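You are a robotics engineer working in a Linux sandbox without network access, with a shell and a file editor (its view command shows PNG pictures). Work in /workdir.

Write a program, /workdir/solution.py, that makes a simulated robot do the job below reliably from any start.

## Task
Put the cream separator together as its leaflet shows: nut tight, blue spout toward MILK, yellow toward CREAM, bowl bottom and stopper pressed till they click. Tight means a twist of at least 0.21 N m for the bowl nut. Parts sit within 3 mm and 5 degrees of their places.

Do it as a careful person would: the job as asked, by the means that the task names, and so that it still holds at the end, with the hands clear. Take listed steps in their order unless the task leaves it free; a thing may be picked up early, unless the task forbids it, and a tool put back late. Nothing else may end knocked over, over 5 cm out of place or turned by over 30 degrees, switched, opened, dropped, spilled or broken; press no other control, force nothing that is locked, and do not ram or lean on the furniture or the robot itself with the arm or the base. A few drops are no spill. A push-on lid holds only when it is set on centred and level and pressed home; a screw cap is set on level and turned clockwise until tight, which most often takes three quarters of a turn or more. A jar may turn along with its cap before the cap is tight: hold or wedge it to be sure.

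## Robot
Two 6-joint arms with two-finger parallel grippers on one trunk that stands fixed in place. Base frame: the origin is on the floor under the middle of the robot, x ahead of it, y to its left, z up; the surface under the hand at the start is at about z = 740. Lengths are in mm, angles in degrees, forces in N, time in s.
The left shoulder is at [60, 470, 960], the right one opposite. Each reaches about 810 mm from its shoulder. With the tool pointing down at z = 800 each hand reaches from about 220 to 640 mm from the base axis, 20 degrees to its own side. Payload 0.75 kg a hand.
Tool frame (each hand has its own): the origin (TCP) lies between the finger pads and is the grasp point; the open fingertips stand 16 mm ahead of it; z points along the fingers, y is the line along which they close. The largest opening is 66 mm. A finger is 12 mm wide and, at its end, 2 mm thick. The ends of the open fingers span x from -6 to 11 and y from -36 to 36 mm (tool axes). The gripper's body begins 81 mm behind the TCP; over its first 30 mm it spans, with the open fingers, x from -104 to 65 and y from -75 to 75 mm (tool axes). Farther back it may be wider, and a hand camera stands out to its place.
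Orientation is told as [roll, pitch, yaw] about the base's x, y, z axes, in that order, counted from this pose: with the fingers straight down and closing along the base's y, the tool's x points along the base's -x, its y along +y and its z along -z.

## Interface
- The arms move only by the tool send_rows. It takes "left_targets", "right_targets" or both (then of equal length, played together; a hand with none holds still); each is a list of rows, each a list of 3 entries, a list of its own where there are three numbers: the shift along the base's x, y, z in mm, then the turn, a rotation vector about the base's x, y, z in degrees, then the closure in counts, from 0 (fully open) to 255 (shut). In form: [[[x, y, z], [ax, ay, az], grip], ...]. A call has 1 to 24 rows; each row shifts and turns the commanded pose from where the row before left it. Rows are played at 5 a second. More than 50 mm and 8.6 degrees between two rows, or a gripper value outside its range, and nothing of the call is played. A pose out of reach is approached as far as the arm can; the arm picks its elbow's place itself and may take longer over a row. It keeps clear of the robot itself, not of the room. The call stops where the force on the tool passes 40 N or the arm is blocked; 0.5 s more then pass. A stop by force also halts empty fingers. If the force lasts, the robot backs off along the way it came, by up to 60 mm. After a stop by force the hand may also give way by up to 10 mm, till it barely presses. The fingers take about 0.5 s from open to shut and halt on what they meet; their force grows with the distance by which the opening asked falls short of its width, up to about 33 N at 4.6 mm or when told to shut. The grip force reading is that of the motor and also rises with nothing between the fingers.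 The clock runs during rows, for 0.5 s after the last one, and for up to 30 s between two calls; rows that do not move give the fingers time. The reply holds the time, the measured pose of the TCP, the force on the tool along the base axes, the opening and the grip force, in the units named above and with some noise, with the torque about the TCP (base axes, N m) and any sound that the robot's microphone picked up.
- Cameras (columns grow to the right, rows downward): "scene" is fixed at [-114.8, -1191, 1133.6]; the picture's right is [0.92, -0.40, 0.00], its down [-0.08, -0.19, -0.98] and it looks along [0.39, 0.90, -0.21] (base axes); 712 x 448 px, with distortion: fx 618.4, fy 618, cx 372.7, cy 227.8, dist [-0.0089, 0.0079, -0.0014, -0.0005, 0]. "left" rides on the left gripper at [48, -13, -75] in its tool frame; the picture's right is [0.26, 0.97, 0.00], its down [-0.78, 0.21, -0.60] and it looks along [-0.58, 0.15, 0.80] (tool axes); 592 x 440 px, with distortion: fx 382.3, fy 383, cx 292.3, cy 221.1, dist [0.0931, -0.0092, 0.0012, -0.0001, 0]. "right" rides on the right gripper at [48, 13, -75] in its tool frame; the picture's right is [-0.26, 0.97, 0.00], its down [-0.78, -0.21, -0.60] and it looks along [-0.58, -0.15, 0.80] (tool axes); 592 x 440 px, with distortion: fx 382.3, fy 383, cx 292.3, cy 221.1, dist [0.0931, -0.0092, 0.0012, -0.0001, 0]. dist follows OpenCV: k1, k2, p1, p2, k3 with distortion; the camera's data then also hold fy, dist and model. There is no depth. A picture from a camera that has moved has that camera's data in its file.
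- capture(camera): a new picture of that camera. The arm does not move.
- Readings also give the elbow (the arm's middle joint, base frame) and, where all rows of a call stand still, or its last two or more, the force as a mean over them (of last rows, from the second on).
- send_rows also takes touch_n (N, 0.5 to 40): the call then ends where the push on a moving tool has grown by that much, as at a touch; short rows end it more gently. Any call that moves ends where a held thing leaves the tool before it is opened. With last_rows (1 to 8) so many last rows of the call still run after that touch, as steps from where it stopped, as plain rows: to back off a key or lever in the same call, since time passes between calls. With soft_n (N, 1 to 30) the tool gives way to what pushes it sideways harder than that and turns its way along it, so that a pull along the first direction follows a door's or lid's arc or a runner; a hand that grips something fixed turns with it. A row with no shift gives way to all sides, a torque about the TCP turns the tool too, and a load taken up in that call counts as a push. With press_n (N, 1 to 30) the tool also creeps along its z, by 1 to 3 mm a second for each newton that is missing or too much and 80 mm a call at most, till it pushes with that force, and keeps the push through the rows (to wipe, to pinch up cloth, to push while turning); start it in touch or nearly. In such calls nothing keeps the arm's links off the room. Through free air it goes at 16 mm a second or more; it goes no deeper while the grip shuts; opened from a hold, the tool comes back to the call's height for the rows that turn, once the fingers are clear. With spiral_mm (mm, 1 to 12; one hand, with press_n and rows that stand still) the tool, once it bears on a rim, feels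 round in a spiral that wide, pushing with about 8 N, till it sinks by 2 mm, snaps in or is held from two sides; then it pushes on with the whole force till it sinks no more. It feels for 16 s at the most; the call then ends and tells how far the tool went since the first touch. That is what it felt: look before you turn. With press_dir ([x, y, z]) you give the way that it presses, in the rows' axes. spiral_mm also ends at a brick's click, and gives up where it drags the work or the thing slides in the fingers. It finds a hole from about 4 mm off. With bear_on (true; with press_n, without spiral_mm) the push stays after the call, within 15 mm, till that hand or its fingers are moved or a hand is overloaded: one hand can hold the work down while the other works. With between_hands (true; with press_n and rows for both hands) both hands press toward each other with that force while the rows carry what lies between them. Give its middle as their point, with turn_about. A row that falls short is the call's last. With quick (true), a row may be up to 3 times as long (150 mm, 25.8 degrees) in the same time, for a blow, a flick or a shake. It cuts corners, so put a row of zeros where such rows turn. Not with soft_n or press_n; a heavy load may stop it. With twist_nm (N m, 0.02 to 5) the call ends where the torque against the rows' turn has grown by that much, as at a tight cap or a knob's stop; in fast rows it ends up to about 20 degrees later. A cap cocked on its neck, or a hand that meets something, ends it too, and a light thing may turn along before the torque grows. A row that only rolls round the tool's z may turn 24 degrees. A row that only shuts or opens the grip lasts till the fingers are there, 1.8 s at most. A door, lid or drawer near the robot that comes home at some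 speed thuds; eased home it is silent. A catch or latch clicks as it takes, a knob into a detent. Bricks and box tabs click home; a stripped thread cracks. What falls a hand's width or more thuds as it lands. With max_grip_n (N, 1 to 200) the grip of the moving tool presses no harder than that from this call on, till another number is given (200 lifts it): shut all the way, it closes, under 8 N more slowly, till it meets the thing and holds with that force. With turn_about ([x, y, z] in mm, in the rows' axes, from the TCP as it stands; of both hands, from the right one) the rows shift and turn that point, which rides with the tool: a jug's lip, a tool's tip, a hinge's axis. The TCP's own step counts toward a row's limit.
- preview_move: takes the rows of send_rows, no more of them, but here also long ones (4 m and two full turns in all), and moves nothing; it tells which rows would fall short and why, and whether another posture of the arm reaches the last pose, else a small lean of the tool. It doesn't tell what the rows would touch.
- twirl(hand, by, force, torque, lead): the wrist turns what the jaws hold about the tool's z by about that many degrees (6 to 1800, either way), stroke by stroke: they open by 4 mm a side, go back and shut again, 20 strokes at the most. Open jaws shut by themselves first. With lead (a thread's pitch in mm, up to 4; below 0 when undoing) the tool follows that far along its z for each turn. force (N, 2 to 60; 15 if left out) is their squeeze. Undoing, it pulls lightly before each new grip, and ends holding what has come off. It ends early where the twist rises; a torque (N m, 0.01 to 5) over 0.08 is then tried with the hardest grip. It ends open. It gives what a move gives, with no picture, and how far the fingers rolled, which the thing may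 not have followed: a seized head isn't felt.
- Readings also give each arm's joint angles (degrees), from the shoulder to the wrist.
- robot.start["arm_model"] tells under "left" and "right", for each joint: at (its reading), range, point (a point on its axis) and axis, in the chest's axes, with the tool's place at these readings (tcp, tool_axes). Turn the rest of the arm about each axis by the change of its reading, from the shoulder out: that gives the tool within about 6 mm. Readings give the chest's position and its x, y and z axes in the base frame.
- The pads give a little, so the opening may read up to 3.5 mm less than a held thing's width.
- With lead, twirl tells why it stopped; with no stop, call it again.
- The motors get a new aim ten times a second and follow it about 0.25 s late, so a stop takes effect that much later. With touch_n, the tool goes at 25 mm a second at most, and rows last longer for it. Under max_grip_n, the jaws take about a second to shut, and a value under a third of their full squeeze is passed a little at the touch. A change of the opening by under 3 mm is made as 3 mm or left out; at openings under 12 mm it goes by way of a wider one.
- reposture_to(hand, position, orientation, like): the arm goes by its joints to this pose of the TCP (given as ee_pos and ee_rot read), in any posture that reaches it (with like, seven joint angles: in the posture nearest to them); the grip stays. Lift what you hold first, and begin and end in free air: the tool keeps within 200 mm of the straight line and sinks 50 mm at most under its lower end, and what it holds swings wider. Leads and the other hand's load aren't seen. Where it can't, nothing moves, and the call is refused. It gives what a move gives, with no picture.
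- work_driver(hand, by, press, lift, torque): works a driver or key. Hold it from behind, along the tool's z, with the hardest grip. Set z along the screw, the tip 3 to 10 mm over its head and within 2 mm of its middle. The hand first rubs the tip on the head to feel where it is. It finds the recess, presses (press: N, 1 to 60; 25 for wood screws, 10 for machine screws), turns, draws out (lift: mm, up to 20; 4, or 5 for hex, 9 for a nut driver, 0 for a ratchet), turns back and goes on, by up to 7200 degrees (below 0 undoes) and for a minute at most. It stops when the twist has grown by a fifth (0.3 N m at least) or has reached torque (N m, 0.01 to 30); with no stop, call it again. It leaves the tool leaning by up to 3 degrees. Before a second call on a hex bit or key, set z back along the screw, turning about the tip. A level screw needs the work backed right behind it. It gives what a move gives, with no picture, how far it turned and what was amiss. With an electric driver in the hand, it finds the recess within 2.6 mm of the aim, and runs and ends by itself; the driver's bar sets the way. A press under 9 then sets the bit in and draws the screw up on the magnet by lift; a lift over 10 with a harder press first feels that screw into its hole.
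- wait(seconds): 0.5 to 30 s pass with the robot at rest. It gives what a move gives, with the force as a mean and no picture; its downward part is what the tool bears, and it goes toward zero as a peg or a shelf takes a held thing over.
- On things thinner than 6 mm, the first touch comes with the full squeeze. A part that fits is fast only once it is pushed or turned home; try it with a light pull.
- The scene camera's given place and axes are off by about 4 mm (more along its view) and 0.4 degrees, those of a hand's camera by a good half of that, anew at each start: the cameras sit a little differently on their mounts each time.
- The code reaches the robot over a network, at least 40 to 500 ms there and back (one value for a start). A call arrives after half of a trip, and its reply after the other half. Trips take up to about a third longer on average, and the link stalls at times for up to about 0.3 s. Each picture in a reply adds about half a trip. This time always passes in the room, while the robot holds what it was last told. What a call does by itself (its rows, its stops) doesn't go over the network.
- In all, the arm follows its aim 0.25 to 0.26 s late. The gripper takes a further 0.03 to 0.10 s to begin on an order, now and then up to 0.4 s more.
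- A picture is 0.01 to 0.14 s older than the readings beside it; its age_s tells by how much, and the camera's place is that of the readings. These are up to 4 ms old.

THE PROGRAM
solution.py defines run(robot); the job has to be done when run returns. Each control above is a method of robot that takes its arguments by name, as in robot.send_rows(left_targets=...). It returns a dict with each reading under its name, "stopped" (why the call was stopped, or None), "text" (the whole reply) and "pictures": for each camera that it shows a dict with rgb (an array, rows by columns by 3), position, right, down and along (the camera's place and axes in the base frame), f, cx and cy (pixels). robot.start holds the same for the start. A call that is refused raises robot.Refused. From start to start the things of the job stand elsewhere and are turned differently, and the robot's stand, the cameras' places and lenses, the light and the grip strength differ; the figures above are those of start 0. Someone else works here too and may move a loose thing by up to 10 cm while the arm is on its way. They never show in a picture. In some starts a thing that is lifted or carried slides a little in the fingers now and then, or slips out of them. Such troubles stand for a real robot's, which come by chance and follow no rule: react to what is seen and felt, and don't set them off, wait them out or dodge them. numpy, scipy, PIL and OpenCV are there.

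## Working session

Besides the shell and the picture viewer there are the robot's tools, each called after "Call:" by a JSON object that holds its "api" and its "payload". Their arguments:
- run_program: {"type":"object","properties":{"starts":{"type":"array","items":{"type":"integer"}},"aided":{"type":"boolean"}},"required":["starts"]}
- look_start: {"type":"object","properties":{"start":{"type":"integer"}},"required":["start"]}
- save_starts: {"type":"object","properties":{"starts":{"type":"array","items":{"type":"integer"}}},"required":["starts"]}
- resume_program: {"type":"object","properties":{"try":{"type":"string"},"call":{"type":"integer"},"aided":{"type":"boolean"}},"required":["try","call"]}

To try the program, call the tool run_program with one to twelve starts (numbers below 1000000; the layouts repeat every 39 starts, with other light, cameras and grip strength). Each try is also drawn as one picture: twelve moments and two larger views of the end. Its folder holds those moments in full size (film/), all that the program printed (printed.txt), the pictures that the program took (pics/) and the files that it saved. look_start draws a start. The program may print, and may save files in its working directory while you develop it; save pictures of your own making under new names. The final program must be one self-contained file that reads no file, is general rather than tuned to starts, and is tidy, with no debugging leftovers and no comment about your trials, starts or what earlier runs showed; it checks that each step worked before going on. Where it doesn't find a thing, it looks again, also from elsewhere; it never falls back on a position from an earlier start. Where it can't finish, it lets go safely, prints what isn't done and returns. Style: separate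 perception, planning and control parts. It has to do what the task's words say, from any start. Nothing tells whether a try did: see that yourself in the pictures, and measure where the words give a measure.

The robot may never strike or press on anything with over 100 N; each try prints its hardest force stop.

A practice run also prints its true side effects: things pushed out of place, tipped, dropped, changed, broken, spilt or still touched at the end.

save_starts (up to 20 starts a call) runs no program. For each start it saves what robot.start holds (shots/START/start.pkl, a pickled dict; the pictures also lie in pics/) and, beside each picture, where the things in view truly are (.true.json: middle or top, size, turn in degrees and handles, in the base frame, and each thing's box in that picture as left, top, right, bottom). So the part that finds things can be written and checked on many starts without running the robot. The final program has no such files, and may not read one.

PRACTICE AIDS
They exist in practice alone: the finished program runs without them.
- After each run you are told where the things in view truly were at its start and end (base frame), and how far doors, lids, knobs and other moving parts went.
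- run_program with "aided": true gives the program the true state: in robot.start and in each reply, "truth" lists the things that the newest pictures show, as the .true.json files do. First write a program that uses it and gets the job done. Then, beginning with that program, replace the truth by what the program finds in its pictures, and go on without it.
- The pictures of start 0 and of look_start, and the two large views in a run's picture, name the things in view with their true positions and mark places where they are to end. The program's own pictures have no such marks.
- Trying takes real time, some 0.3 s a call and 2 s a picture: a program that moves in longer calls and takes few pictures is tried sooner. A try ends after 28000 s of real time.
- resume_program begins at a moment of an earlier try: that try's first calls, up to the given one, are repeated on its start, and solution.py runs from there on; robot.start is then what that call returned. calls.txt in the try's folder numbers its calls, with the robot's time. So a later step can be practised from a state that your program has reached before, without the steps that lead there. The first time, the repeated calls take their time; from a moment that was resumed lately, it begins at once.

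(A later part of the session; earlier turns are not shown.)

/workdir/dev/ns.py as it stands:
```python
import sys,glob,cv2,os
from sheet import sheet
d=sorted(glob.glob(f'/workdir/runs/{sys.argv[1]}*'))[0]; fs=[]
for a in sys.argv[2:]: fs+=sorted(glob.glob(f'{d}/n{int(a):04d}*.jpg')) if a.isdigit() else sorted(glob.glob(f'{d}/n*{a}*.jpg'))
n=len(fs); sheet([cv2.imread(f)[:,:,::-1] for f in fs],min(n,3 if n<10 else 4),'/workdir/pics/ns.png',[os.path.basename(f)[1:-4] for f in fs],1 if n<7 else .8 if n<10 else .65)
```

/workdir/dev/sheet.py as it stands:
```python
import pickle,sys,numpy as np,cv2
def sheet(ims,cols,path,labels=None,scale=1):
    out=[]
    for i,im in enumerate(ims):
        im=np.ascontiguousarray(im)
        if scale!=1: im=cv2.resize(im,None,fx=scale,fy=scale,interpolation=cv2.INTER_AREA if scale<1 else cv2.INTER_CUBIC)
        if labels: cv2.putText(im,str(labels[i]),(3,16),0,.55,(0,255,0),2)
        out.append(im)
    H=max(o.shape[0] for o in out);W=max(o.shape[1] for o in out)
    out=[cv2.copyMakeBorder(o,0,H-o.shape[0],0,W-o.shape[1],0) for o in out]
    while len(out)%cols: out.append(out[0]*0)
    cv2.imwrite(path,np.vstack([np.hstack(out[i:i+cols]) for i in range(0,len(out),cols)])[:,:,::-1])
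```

Call:
{"api": "run_program", "payload": {"starts": [258,259,260,261,262,263,264,265,266,267,268,269]}}

```text
start 258: the program ran to its end; ended at 1473 s after 981 calls; force stops 0; side effects: none; picture: runs/053_start258/film.png
truly, at the start (base frame, mm): rubber ring middle [322.0, 226.0, 751.0], turned -93.0 degrees; steel disc middle [428.0, 38.0, 751.0], turned -89.0 degrees; steel disc middle [589.0, -9.0, 751.0], turned 25.0 degrees; steel disc middle [592.0, 130.0, 751.0], turned 9.0 degrees; brass top disc middle [704.0, 336.0, 751.0], turned -166.0 degrees; bowl hood middle [451.0, 179.0, 772.0], turned -164.0 degrees; blue milk spout middle [340.0, -234.0, 772.0], turned 90.0 degrees; yellow cream spout middle [506.0, -219.0, 766.0], turned -81.0 degrees; float chamber middle [365.0, -411.0, 759.0], turned 63.0 degrees; orange float middle [631.0, -181.0, 752.0], turned -53.0 degrees; milk can middle [642.0, -409.0, 779.0], turned 2.0 degrees; bowl bottom middle [303.0, 69.0, 786.0], turned -93.0 degrees; bowl nut middle [577.0, 246.0, 747.0], turned 29.0 degrees; can stopper middle [362.0, -81.0, 750.0], turned -171.0 degrees; stopper holder middle [310.0, -50.0, 751.0], turned -90.0 degrees; ring rest middle [322.0, 226.0, 744.0], turned -93.0 degrees
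truly, at the end (base frame, mm): blue milk spout middle [470.0, -26.0, 830.0], turned -90.0 degrees; yellow cream spout middle [470.0, -75.0, 882.0], turned -90.0 degrees; float chamber middle [470.0, -50.0, 921.0], turned 168.0 degrees; milk can middle [470.0, -49.0, 968.0], turned 33.0 degrees; can stopper middle [470.0, -49.0, 987.0], turned -132.0 degrees; ring rest middle [321.0, 227.0, 744.0], turned -91.0 degrees
bowl nut: the right arm: stopped in row 4 (right hand): the held thing left the tool; the commanded pose is now the measured one
yellow spout: the part stands askew in its seat
float: the part isn't where it was
float: the part stands askew in its seat
The separator is put together.

start 259: the program ran to its end; ended at 1174 s after 724 calls; force stops 0; side effects: none; picture: runs/053_start259/film.png
truly, at the start (base frame, mm): rubber ring middle [338.0, 104.0, 751.0], turned -73.0 degrees; steel disc middle [445.0, -24.0, 751.0], turned 20.0 degrees; steel disc middle [500.0, 117.0, 751.0], turned -95.0 degrees; steel disc middle [476.0, 225.0, 751.0], turned 131.0 degrees; brass top disc middle [653.0, 147.0, 751.0], turned -22.0 degrees; bowl hood middle [573.0, 3.0, 772.0], turned -67.0 degrees; blue milk spout middle [341.0, -316.0, 772.0], turned 90.0 degrees; yellow cream spout middle [506.0, -317.0, 766.0], turned -106.0 degrees; float chamber middle [390.0, -513.0, 759.0], turned 147.0 degrees; orange float middle [609.0, -167.0, 752.0], turned 120.0 degrees; milk can middle [718.0, -466.0, 779.0], turned -20.0 degrees; bowl bottom middle [303.0, -21.0, 786.0], turned -89.0 degrees; bowl nut middle [626.0, -94.0, 747.0], turned 111.0 degrees; can stopper middle [537.0, -133.0, 754.0], turned 97.0 degrees; ring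 rest middle [338.0, 104.0, 744.0], turned -73.0 degrees; stopper holder middle [310.0, -150.0, 751.0], turned -90.0 degrees
truly, at the end (base frame, mm): blue milk spout middle [471.0, -127.0, 830.0], turned -92.0 degrees; yellow cream spout middle [469.0, -176.0, 882.0], turned -90.0 degrees; float chamber middle [470.0, -150.0, 921.0], turned -168.0 degrees; milk can middle [470.0, -151.0, 968.0], turned -27.0 degrees; can stopper middle [470.0, -151.0, 987.0], turned -170.0 degrees
yellow spout: the fingers closed to 8.6 mm
The separator is put together.

start 260: the program ran to its end; ended at 1421 s after 818 calls; force stops 0; side effects: none; picture: runs/053_start260/film.png
truly, at the start (base frame, mm): rubber ring middle [294.0, 184.0, 751.0], turned -91.0 degrees; steel disc middle [412.0, 23.0, 751.0], turned -117.0 degrees; steel disc middle [507.0, 98.0, 751.0], turned 91.0 degrees; steel disc middle [435.0, 238.0, 751.0], turned -84.0 degrees; brass top disc middle [531.0, 226.0, 751.0], turned 14.0 degrees; bowl hood middle [646.0, 204.0, 772.0], turned 25.0 degrees; blue milk spout middle [291.0, -297.0, 772.0], turned 81.0 degrees; yellow cream spout middle [442.0, -271.0, 766.0], turned -92.0 degrees; float chamber middle [286.0, -493.0, 759.0], turned -146.0 degrees; orange float middle [557.0, -83.0, 752.0], turned 38.0 degrees; milk can middle [609.0, -425.0, 779.0], turned 143.0 degrees; bowl bottom middle [296.0, 34.0, 786.0], turned 77.0 degrees; bowl nut middle [298.0, -159.0, 747.0], turned -105.0 degrees; can stopper middle [339.0, -80.0, 750.0], turned 146.0 degrees; ring rest middle [294.0, 184.0, 744.0], turned -91.0 degrees; stopper holder middle [260.0, -100.0, 751.0], turned -90.0 degrees
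truly, at the end (base frame, mm): blue milk spout middle [420.0, -77.0, 830.0], turned -90.0 degrees; yellow cream spout middle [420.0, -124.0, 882.0], turned -89.0 degrees; float chamber middle [421.0, -100.0, 921.0], turned -91.0 degrees; milk can middle [420.0, -100.0, 968.0], turned 169.0 degrees; can stopper middle [420.0, -100.0, 987.0], turned 146.0 degrees; ring rest middle [294.0, 184.0, 744.0], turned -91.0 degrees
second steel disc: the right arm: stopped in row 5 (right hand): the held thing left the tool; the commanded pose is now the measured one
brass disc: the left arm: stopped in row 4 (left hand): the held thing left the tool; the commanded pose is now the measured one
The separator is put together.

start 261: the program ran to its end; ended at 1108 s after 729 calls; force stops 0; side effects: none; picture: runs/053_start261/film.png
truly, at the start (base frame, mm): rubber ring middle [249.0, 280.0, 751.0], turned -96.0 degrees; steel disc middle [533.0, -38.0, 751.0], turned -156.0 degrees; steel disc middle [393.0, 220.0, 751.0], turned -73.0 degrees; steel disc middle [394.0, 337.0, 751.0], turned -138.0 degrees; brass top disc middle [605.0, 348.0, 751.0], turned -89.0 degrees; bowl hood middle [532.0, 226.0, 772.0], turned -41.0 degrees; blue milk spout middle [271.0, -183.0, 772.0], turned 90.0 degrees; yellow cream spout middle [473.0, -179.0, 766.0], turned -90.0 degrees; float chamber middle [317.0, -392.0, 759.0], turned -167.0 degrees; orange float middle [680.0, -296.0, 752.0], turned -30.0 degrees; milk can middle [501.0, -342.0, 779.0], turned -90.0 degrees; bowl bottom middle [260.0, 102.0, 786.0], turned -97.0 degrees; bowl nut middle [384.0, 76.0, 747.0], turned 151.0 degrees; can stopper middle [471.0, 99.0, 750.0], turned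 -176.0 degrees; stopper holder middle [260.0, 0.0, 751.0], turned -90.0 degrees; ring rest middle [249.0, 280.0, 744.0], turned -96.0 degrees
truly, at the end (base frame, mm): blue milk spout middle [422.0, 24.0, 830.0], turned -93.0 degrees; yellow cream spout middle [420.0, -25.0, 882.0], turned -89.0 degrees; float chamber middle [420.0, -2.0, 921.0], turned 72.0 degrees; milk can middle [421.0, -2.0, 968.0], turned -51.0 degrees; can stopper middle [421.0, -2.0, 987.0], turned 93.0 degrees; ring rest middle [250.0, 281.0, 744.0], turned -96.0 degrees
The separator is put together.

start 262: the program ran to its end; ended at 1193 s after 712 calls; force stops 0; side effects: none; picture: runs/053_start262/film.png
truly, at the start (base frame, mm): steel disc middle [378.0, -7.0, 751.0], turned -172.0 degrees; steel disc middle [412.0, 188.0, 751.0], turned -75.0 degrees; steel disc middle [256.0, 295.0, 751.0], turned 129.0 degrees; brass top disc middle [598.0, 279.0, 751.0], turned 98.0 degrees; bowl hood middle [521.0, 121.0, 772.0], turned 110.0 degrees; blue milk spout middle [280.0, -239.0, 772.0], turned 77.0 degrees; yellow cream spout middle [426.0, -298.0, 766.0], turned -90.0 degrees; float chamber middle [318.0, -461.0, 759.0], turned 165.0 degrees; orange float middle [524.0, -44.0, 752.0], turned -22.0 degrees; milk can middle [633.0, -443.0, 779.0], turned -103.0 degrees; bowl bottom middle [260.0, 45.0, 786.0], turned -102.0 degrees; bowl nut middle [665.0, 187.0, 747.0], turned -161.0 degrees; can stopper middle [394.0, 94.0, 750.0], turned 143.0 degrees; stopper holder middle [260.0, -100.0, 751.0], turned -90.0 degrees; separator leaflet middle [718.0, -108.0, 873.0], turned -91.0 degrees
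truly, at the end (base frame, mm): bowl hood middle [420.0, -101.0, 854.0], turned 69.0 degrees; blue milk spout middle [421.0, -76.0, 830.0], turned -90.0 degrees; yellow cream spout middle [421.0, -127.0, 882.0], turned -90.0 degrees; float chamber middle [422.0, -102.0, 921.0], turned -150.0 degrees; orange float middle [582.0, -106.0, 752.0], turned 134.0 degrees; milk can middle [633.0, -443.0, 779.0], turned -103.0 degrees; bowl bottom middle [420.0, -100.0, 855.0], turned -126.0 degrees; bowl nut middle [420.0, -100.0, 894.0], turned -176.0 degrees; can stopper middle [394.0, 94.0, 750.0], turned 143.0 degrees; ring rest middle [249.0, 172.0, 744.0], turned -87.0 degrees
bowl bottom: the part isn't where it was
float chamber: the part stands askew in its seat
float chamber: the part stands askew in its seat
float: the right arm: stopped in row 12 (right hand): the held thing left the tool; the commanded pose is now the measured one
float: the part isn't where it was
float: no arm can bring the part to its place
float: no arm can bring the part to its place
gave up on the float
Not done: float, milk can, stopper, last check

start 263: the program ran to its end; ended at 1339 s after 822 calls; force stops 0; side effects: none; picture: runs/053_start263/film.png
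truly, at the start (base frame, mm): rubber ring middle [263.0, 216.0, 751.0], turned -81.0 degrees; steel disc middle [546.0, -124.0, 751.0], turned 27.0 degrees; steel disc middle [392.0, 26.0, 751.0], turned -144.0 degrees; steel disc middle [513.0, 244.0, 751.0], turned -76.0 degrees; brass top disc middle [630.0, 239.0, 751.0], turned -28.0 degrees; bowl hood middle [400.0, 179.0, 772.0], turned 79.0 degrees; blue milk spout middle [279.0, -279.0, 772.0], turned 81.0 degrees; yellow cream spout middle [448.0, -269.0, 766.0], turned -91.0 degrees; float chamber middle [274.0, -454.0, 759.0], turned 160.0 degrees; orange float middle [555.0, -247.0, 752.0], turned -75.0 degrees; milk can middle [612.0, -441.0, 779.0], turned -15.0 degrees; bowl bottom middle [275.0, 36.0, 786.0], turned -94.0 degrees; can stopper middle [249.0, -150.0, 750.0], turned -98.0 degrees; ring rest middle [263.0, 216.0, 744.0], turned -81.0 degrees; stopper holder middle [260.0, -100.0, 751.0], turned -90.0 degrees
truly, at the end (base frame, mm): blue milk spout middle [421.0, -76.0, 830.0], turned -92.0 degrees; yellow cream spout middle [421.0, -123.0, 882.0], turned -90.0 degrees; float chamber middle [420.0, -98.0, 921.0], turned -155.0 degrees; milk can middle [420.0, -99.0, 968.0], turned 28.0 degrees; can stopper middle [420.0, -99.0, 987.0], turned -139.0 degrees; ring rest middle [263.0, 217.0, 744.0], turned -81.0 degrees
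float: the part stands askew in its seat
The separator is put together.

start 264: the program ran to its end; ended at 1197 s after 775 calls; force stops 0; side effects: none; picture: runs/053_start264/film.png
truly, at the start (base frame, mm): rubber ring middle [288.0, 213.0, 751.0], turned -103.0 degrees; steel disc middle [457.0, 17.0, 751.0], turned 73.0 degrees; steel disc middle [406.0, 145.0, 751.0], turned -89.0 degrees; steel disc middle [446.0, 256.0, 751.0], turned -130.0 degrees; brass top disc middle [646.0, 266.0, 751.0], turned -38.0 degrees; bowl hood middle [537.0, 135.0, 772.0], turned -25.0 degrees; blue milk spout middle [279.0, -262.0, 772.0], turned 100.0 degrees; yellow cream spout middle [455.0, -307.0, 766.0], turned 179.0 degrees; float chamber middle [365.0, -458.0, 759.0], turned -92.0 degrees; orange float middle [572.0, -279.0, 752.0], turned 0.0 degrees; milk can middle [539.0, -454.0, 779.0], turned 102.0 degrees; bowl bottom middle [291.0, 27.0, 786.0], turned 9.0 degrees; bowl nut middle [503.0, -168.0, 747.0], turned 23.0 degrees; can stopper middle [579.0, -141.0, 751.0], turned 4.0 degrees; stopper holder middle [260.0, -100.0, 751.0], turned -90.0 degrees; ring rest middle [288.0, 213.0, 744.0], turned -103.0 degrees
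truly, at the end (base frame, mm): blue milk spout middle [420.0, -76.0, 830.0], turned -89.0 degrees; yellow cream spout middle [420.0, -124.0, 882.0], turned -90.0 degrees; float chamber middle [421.0, -100.0, 921.0], turned -49.0 degrees; milk can middle [420.0, -100.0, 968.0], turned 147.0 degrees; can stopper middle [420.0, -100.0, 987.0], turned -101.0 degrees; ring rest middle [288.0, 212.0, 744.0], turned -102.0 degrees
third steel disc: the part isn't where it was
yellow spout: the fingers closed to 8.4 mm
The separator is put together.

start 265: the program ran to its end; ended at 1047 s after 745 calls; force stops 0; side effects: none; picture: runs/053_start265/film.png
truly, at the start (base frame, mm): rubber ring middle [268.0, 177.0, 751.0], turned -93.0 degrees; steel disc middle [402.0, 52.0, 751.0], turned -84.0 degrees; steel disc middle [405.0, 189.0, 751.0], turned -17.0 degrees; steel disc middle [529.0, 237.0, 751.0], turned -154.0 degrees; brass top disc middle [277.0, 303.0, 751.0], turned -20.0 degrees; bowl hood middle [500.0, 6.0, 772.0], turned -83.0 degrees; blue milk spout middle [290.0, -284.0, 772.0], turned 90.0 degrees; yellow cream spout middle [450.0, -246.0, 766.0], turned -85.0 degrees; float chamber middle [376.0, -457.0, 759.0], turned 62.0 degrees; orange float middle [570.0, -153.0, 752.0], turned -15.0 degrees; milk can middle [605.0, -442.0, 779.0], turned -68.0 degrees; bowl bottom middle [291.0, 38.0, 786.0], turned 148.0 degrees; can stopper middle [324.0, -17.0, 751.0], turned -54.0 degrees; ring rest middle [268.0, 177.0, 744.0], turned -93.0 degrees; stopper holder middle [260.0, -100.0, 751.0], turned -90.0 degrees; separator leaflet middle [724.0, -100.0, 873.0], turned -90.0 degrees
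truly, at the end (base frame, mm): blue milk spout middle [420.0, -76.0, 830.0], turned -90.0 degrees; yellow cream spout middle [419.0, -125.0, 882.0], turned -90.0 degrees; float chamber middle [418.0, -100.0, 921.0], turned 107.0 degrees; milk can middle [419.0, -99.0, 968.0], turned -34.0 degrees; can stopper middle [419.0, -99.0, 987.0], turned -177.0 degrees; ring rest middle [268.0, 178.0, 744.0], turned -93.0 degrees
The separator is put together.

start 266: the program ran to its end; ended at 1493 s after 874 calls; force stops 0; side effects: none; picture: runs/053_start266/film.png
truly, at the start (base frame, mm): rubber ring middle [343.0, 172.0, 751.0], turned -109.0 degrees; steel disc middle [570.0, -60.0, 751.0], turned -140.0 degrees; steel disc middle [454.0, 104.0, 751.0], turned 78.0 degrees; steel disc middle [474.0, 234.0, 751.0], turned -56.0 degrees; brass top disc middle [648.0, 211.0, 751.0], turned 106.0 degrees; bowl hood middle [576.0, 67.0, 772.0], turned 103.0 degrees; blue milk spout middle [340.0, -284.0, 772.0], turned 90.0 degrees; yellow cream spout middle [489.0, -266.0, 766.0], turned -96.0 degrees; float chamber middle [392.0, -505.0, 759.0], turned -119.0 degrees; orange float middle [605.0, -218.0, 752.0], turned 52.0 degrees; milk can middle [722.0, -433.0, 779.0], turned -112.0 degrees; bowl bottom middle [326.0, 12.0, 786.0], turned -78.0 degrees; bowl nut middle [466.0, 19.0, 747.0], turned 118.0 degrees; can stopper middle [379.0, -163.0, 750.0], turned -172.0 degrees; stopper holder middle [310.0, -100.0, 751.0], turned -90.0 degrees; ring rest middle [343.0, 172.0, 744.0], turned -109.0 degrees
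truly, at the end (base frame, mm): blue milk spout middle [470.0, -77.0, 830.0], turned -89.0 degrees; yellow cream spout middle [470.0, -124.0, 882.0], turned -90.0 degrees; float chamber middle [469.0, -99.0, 921.0], turned -68.0 degrees; milk can middle [468.0, -99.0, 968.0], turned -36.0 degrees; can stopper middle [468.0, -99.0, 987.0], turned -124.0 degrees; ring rest middle [343.0, 172.0, 744.0], turned -109.0 degrees
bowl bottom: the part isn't where it was
third steel disc: the left arm: stopped in row 10 (left hand): the held thing left the tool; the commanded pose is now the measured one
float chamber: the right arm: stopped in row 4 (right hand): the held thing left the tool; the commanded pose is now the measured one
float: the part stands askew in its seat
milk can: the part stands askew in its seat
The separator is put together.

start 267: the program ran to its end; ended at 1032 s after 744 calls; force stops 0; side effects: none; picture: runs/053_start267/film.png
truly, at the start (base frame, mm): rubber ring middle [309.0, 94.0, 751.0], turned -95.0 degrees; steel disc middle [522.0, 90.0, 751.0], turned 129.0 degrees; steel disc middle [398.0, 217.0, 751.0], turned 6.0 degrees; steel disc middle [257.0, 234.0, 751.0], turned -165.0 degrees; brass top disc middle [601.0, 227.0, 751.0], turned -154.0 degrees; bowl hood middle [561.0, -193.0, 772.0], turned 97.0 degrees; blue milk spout middle [268.0, -356.0, 772.0], turned 89.0 degrees; yellow cream spout middle [408.0, -364.0, 766.0], turned -86.0 degrees; float chamber middle [390.0, -537.0, 759.0], turned -152.0 degrees; orange float middle [554.0, -306.0, 752.0], turned -15.0 degrees; milk can middle [586.0, -471.0, 779.0], turned -96.0 degrees; bowl bottom middle [359.0, -41.0, 786.0], turned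 -63.0 degrees; bowl nut middle [467.0, -84.0, 747.0], turned -136.0 degrees; can stopper middle [242.0, -226.0, 750.0], turned -56.0 degrees; ring rest middle [309.0, 94.0, 744.0], turned -95.0 degrees; stopper holder middle [260.0, -150.0, 751.0], turned -90.0 degrees
truly, at the end (base frame, mm): blue milk spout middle [419.0, -125.0, 830.0], turned -88.0 degrees; yellow cream spout middle [419.0, -174.0, 882.0], turned -90.0 degrees; float chamber middle [421.0, -149.0, 921.0], turned -102.0 degrees; milk can middle [422.0, -149.0, 968.0], turned -61.0 degrees; can stopper middle [422.0, -149.0, 987.0], turned -120.0 degrees
The separator is put together.

start 268: the program ran to its end; ended at 1389 s after 829 calls; force stops 0; side effects: none; picture: runs/053_start268/film.png
truly, at the start (base frame, mm): rubber ring middle [319.0, 103.0, 751.0], turned -70.0 degrees; steel disc middle [458.0, -27.0, 751.0], turned -156.0 degrees; steel disc middle [454.0, 102.0, 751.0], turned -87.0 degrees; steel disc middle [566.0, 233.0, 751.0], turned -96.0 degrees; brass top disc middle [697.0, 222.0, 751.0], turned 29.0 degrees; bowl hood middle [570.0, 59.0, 772.0], turned 104.0 degrees; blue milk spout middle [324.0, -331.0, 772.0], turned 101.0 degrees; yellow cream spout middle [472.0, -307.0, 766.0], turned -90.0 degrees; float chamber middle [399.0, -498.0, 759.0], turned 177.0 degrees; orange float middle [551.0, -82.0, 752.0], turned 58.0 degrees; milk can middle [640.0, -499.0, 779.0], turned -2.0 degrees; bowl bottom middle [323.0, -44.0, 786.0], turned -27.0 degrees; bowl nut middle [616.0, -93.0, 747.0], turned 85.0 degrees; can stopper middle [577.0, -306.0, 750.0], turned -13.0 degrees; ring rest middle [319.0, 103.0, 744.0], turned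 -70.0 degrees; stopper holder middle [310.0, -150.0, 751.0], turned -90.0 degrees
truly, at the end (base frame, mm): blue milk spout middle [471.0, -126.0, 830.0], turned -90.0 degrees; yellow cream spout middle [472.0, -174.0, 882.0], turned -90.0 degrees; float chamber middle [472.0, -151.0, 921.0], turned -138.0 degrees; milk can middle [471.0, -151.0, 968.0], turned 38.0 degrees; can stopper middle [471.0, -151.0, 987.0], turned -147.0 degrees; stopper holder middle [310.0, -150.0, 751.0], turned -90.0 degrees
float: the part stands askew in its seat
The separator is put together.

start 269: the program ran to its end; ended at 1117 s after 703 calls; force stops 0; side effects: none; picture: runs/053_start269/film.png
truly, at the start (base frame, mm): rubber ring middle [253.0, 163.0, 751.0], turned -97.0 degrees; steel disc middle [403.0, -1.0, 751.0], turned -83.0 degrees; steel disc middle [382.0, 95.0, 751.0], turned -3.0 degrees; steel disc middle [350.0, 290.0, 751.0], turned -142.0 degrees; brass top disc middle [492.0, 275.0, 751.0], turned -113.0 degrees; bowl hood middle [522.0, 121.0, 772.0], turned -49.0 degrees; blue milk spout middle [257.0, -293.0, 772.0], turned 91.0 degrees; yellow cream spout middle [391.0, -276.0, 766.0], turned -93.0 degrees; float chamber middle [410.0, -456.0, 759.0], turned -45.0 degrees; orange float middle [549.0, -174.0, 752.0], turned 163.0 degrees; milk can middle [627.0, -409.0, 779.0], turned 176.0 degrees; bowl bottom middle [272.0, 44.0, 786.0], turned -93.0 degrees; bowl nut middle [525.0, -44.0, 747.0], turned 36.0 degrees; can stopper middle [325.0, -74.0, 750.0], turned -176.0 degrees; stopper holder middle [260.0, -100.0, 751.0], turned -90.0 degrees; ring rest middle [253.0, 163.0, 744.0], turned -97.0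 degrees
truly, at the end (base frame, mm): blue milk spout middle [420.0, -76.0, 830.0], turned -90.0 degrees; yellow cream spout middle [420.0, -125.0, 882.0], turned -90.0 degrees; float chamber middle [420.0, -102.0, 921.0], turned -5.0 degrees; milk can middle [420.0, -101.0, 968.0], turned -144.0 degrees; can stopper middle [420.0, -101.0, 987.0], turned 113.0 degrees; ring rest middle [255.0, 162.0, 744.0], turned -96.0 degrees
The separator is put together.
```

```bash
cd /workdir; export OMP_NUM_THREADS=1; awk '/==== float $/,0' runs/053_start262/notes.txt | grep -v "searched\|astray s=\[\]" | cut -c1-200; python dev/ns.py 053_start262 astray; ls runs/053_start262/*.jpg | tail -12 | xargs -n1 basename | tr '\n' ' '
```

```text
[679] ==== float 
[679] plan direct=0.00 relay=False side=right tilt=0.00
[681] before grip there=True fresh=True s=0.56 share=1.00 off=[ 0.06  0.05 -0.    0.   -0.   -0.  ] votes=0.00
[684] before grip there=True fresh=True s=0.58 share=0.96 off=[ 0.06  0.02 -0.    0.   -0.   -0.  ] votes=0.00
[687] at grip miss=[-0.49  0.34  0.99  0.15  0.26  0.06]
[688] closed miss=[0.04 0.23 0.6  0.17 0.16 0.26] opening=10.70 width=11.80 f=[-3.7 -0.8  0.6]
[690] held scores=[0.58 0.58] moved=[ 0.37 -0.   -0.13 -0.82 -0.61 -0.  ]
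[691] reply stopped=stopped in row 12 (right hand): the held thing left the tool; the commanded pose is now the measured one heard=thud
[691] TROUBLE why=the right arm: stopped in row 12 (right hand): the held thing left the tool; the commanded pose is now the measured one
[697] search missing=['float'] spot=[ 530. -195.  745.]
[699] astray s=[(0.57, array([ 584., -110.,  761.]), array([ 0.16,  0.15, -0.98]))]
[701] plan direct=3.22 relay=False side=right tilt=20.00
[704] gone kind=float s=0.22 share=1.00
[704] before grip there=False fresh=False s=0.66 share=1.00 off=[ 0. -0. -0.  0. -0.  0.] votes=0.00
[704] TROUBLE why=the part isn't where it was
[705] search missing=['float'] spot=[ 555. -120.  745.]
[707] astray s=[(0.7, array([ 587., -108.,  757.]), array([-0.15,  0.09, -0.98]))]
[709] astray s=[(0.57, array([ 584., -108.,  758.]), array([ 0.15, -0.05, -0.99])), (0.74, array([ 586., -107.,  758.]), array([ 0.14, -0.06, -0.99]))]
[709] plan direct=inf relay=None side=None tilt=None
[709] TROUBLE why=no arm can bring the part to its place
[710] plan direct=inf relay=None side=None tilt=None
[710] TROUBLE why=no arm can bring the part to its place
[710] FAULT why=Traceback (most recent call last):
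  File "solution.py", line 2866, in run
    assembler.do(step)
    ~~~~~~~~~~~~^^^^^^
  File "solution.py", line 2929, in _do2
    save(self,f'step{STEPS.index(step)}'); note('==== '+step.name); _do(self,step)
                                                                    ~~~^^^^^^^^^^^
  File "solution.py", line 2776, in do
    raise Trouble(f"gave up on the {step.name}")
<run_path>.Trouble: gave up on the float

n0678_seated.jpg n0679_seated.jpg n0681_before_grip.jpg n0684_before_grip.jpg n0690_held.jpg n0699_astray.jpg n0699_searched.jpg n0704_before_grip.jpg n0704_gone.jpg n0707_astray.jpg n0707_searched.jpg n0709_astray.jpg 
```

View /workdir/pics/ns.png

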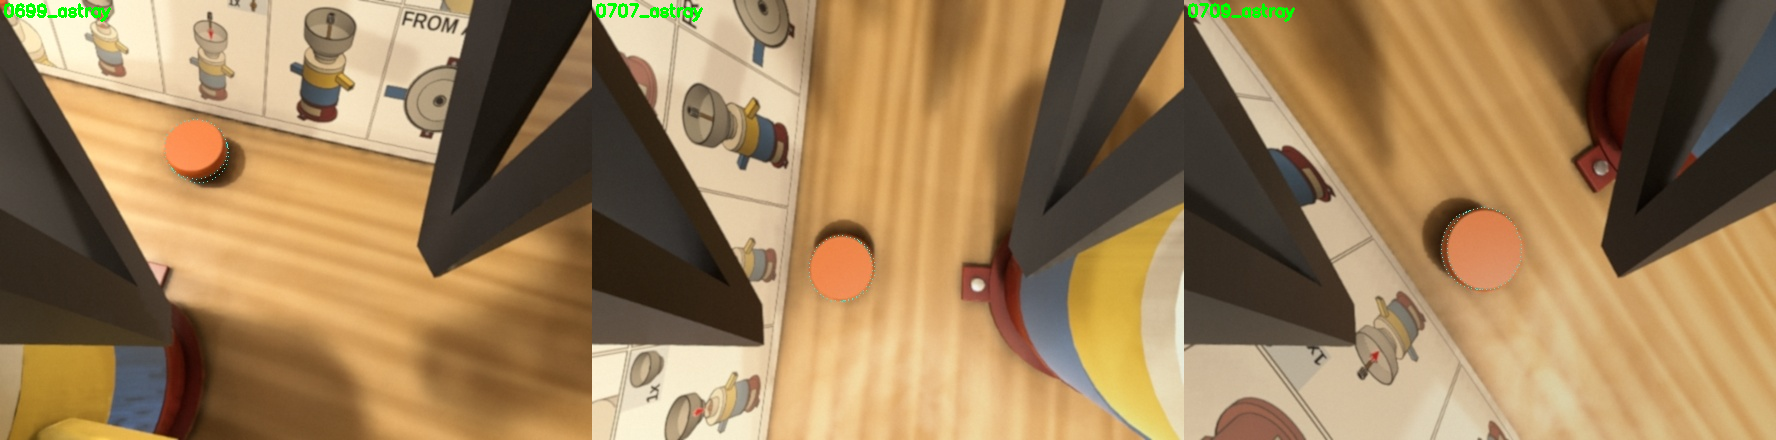

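```bash
cd /workdir; wc -l src/*; cat dev/build.sh
```

```text
   259 src/10_geometry.py
   158 src/15_shapes.py
   307 src/20_pictures.py
   544 src/25_scene.py
   535 src/30_planning.py
    66 src/35_job.py
   221 src/50_control.py
   784 src/60_skills.py
  2874 total
#!/bin/bash
# build.sh [dev run file]
cd /workdir
if [ -z "$1" ]; then cat src/*.py | grep -v '^ *note(' > solution.py; else cat src/*.py dev/harness.py $1 > solution.py; fi
python -m py_compile solution.py
```

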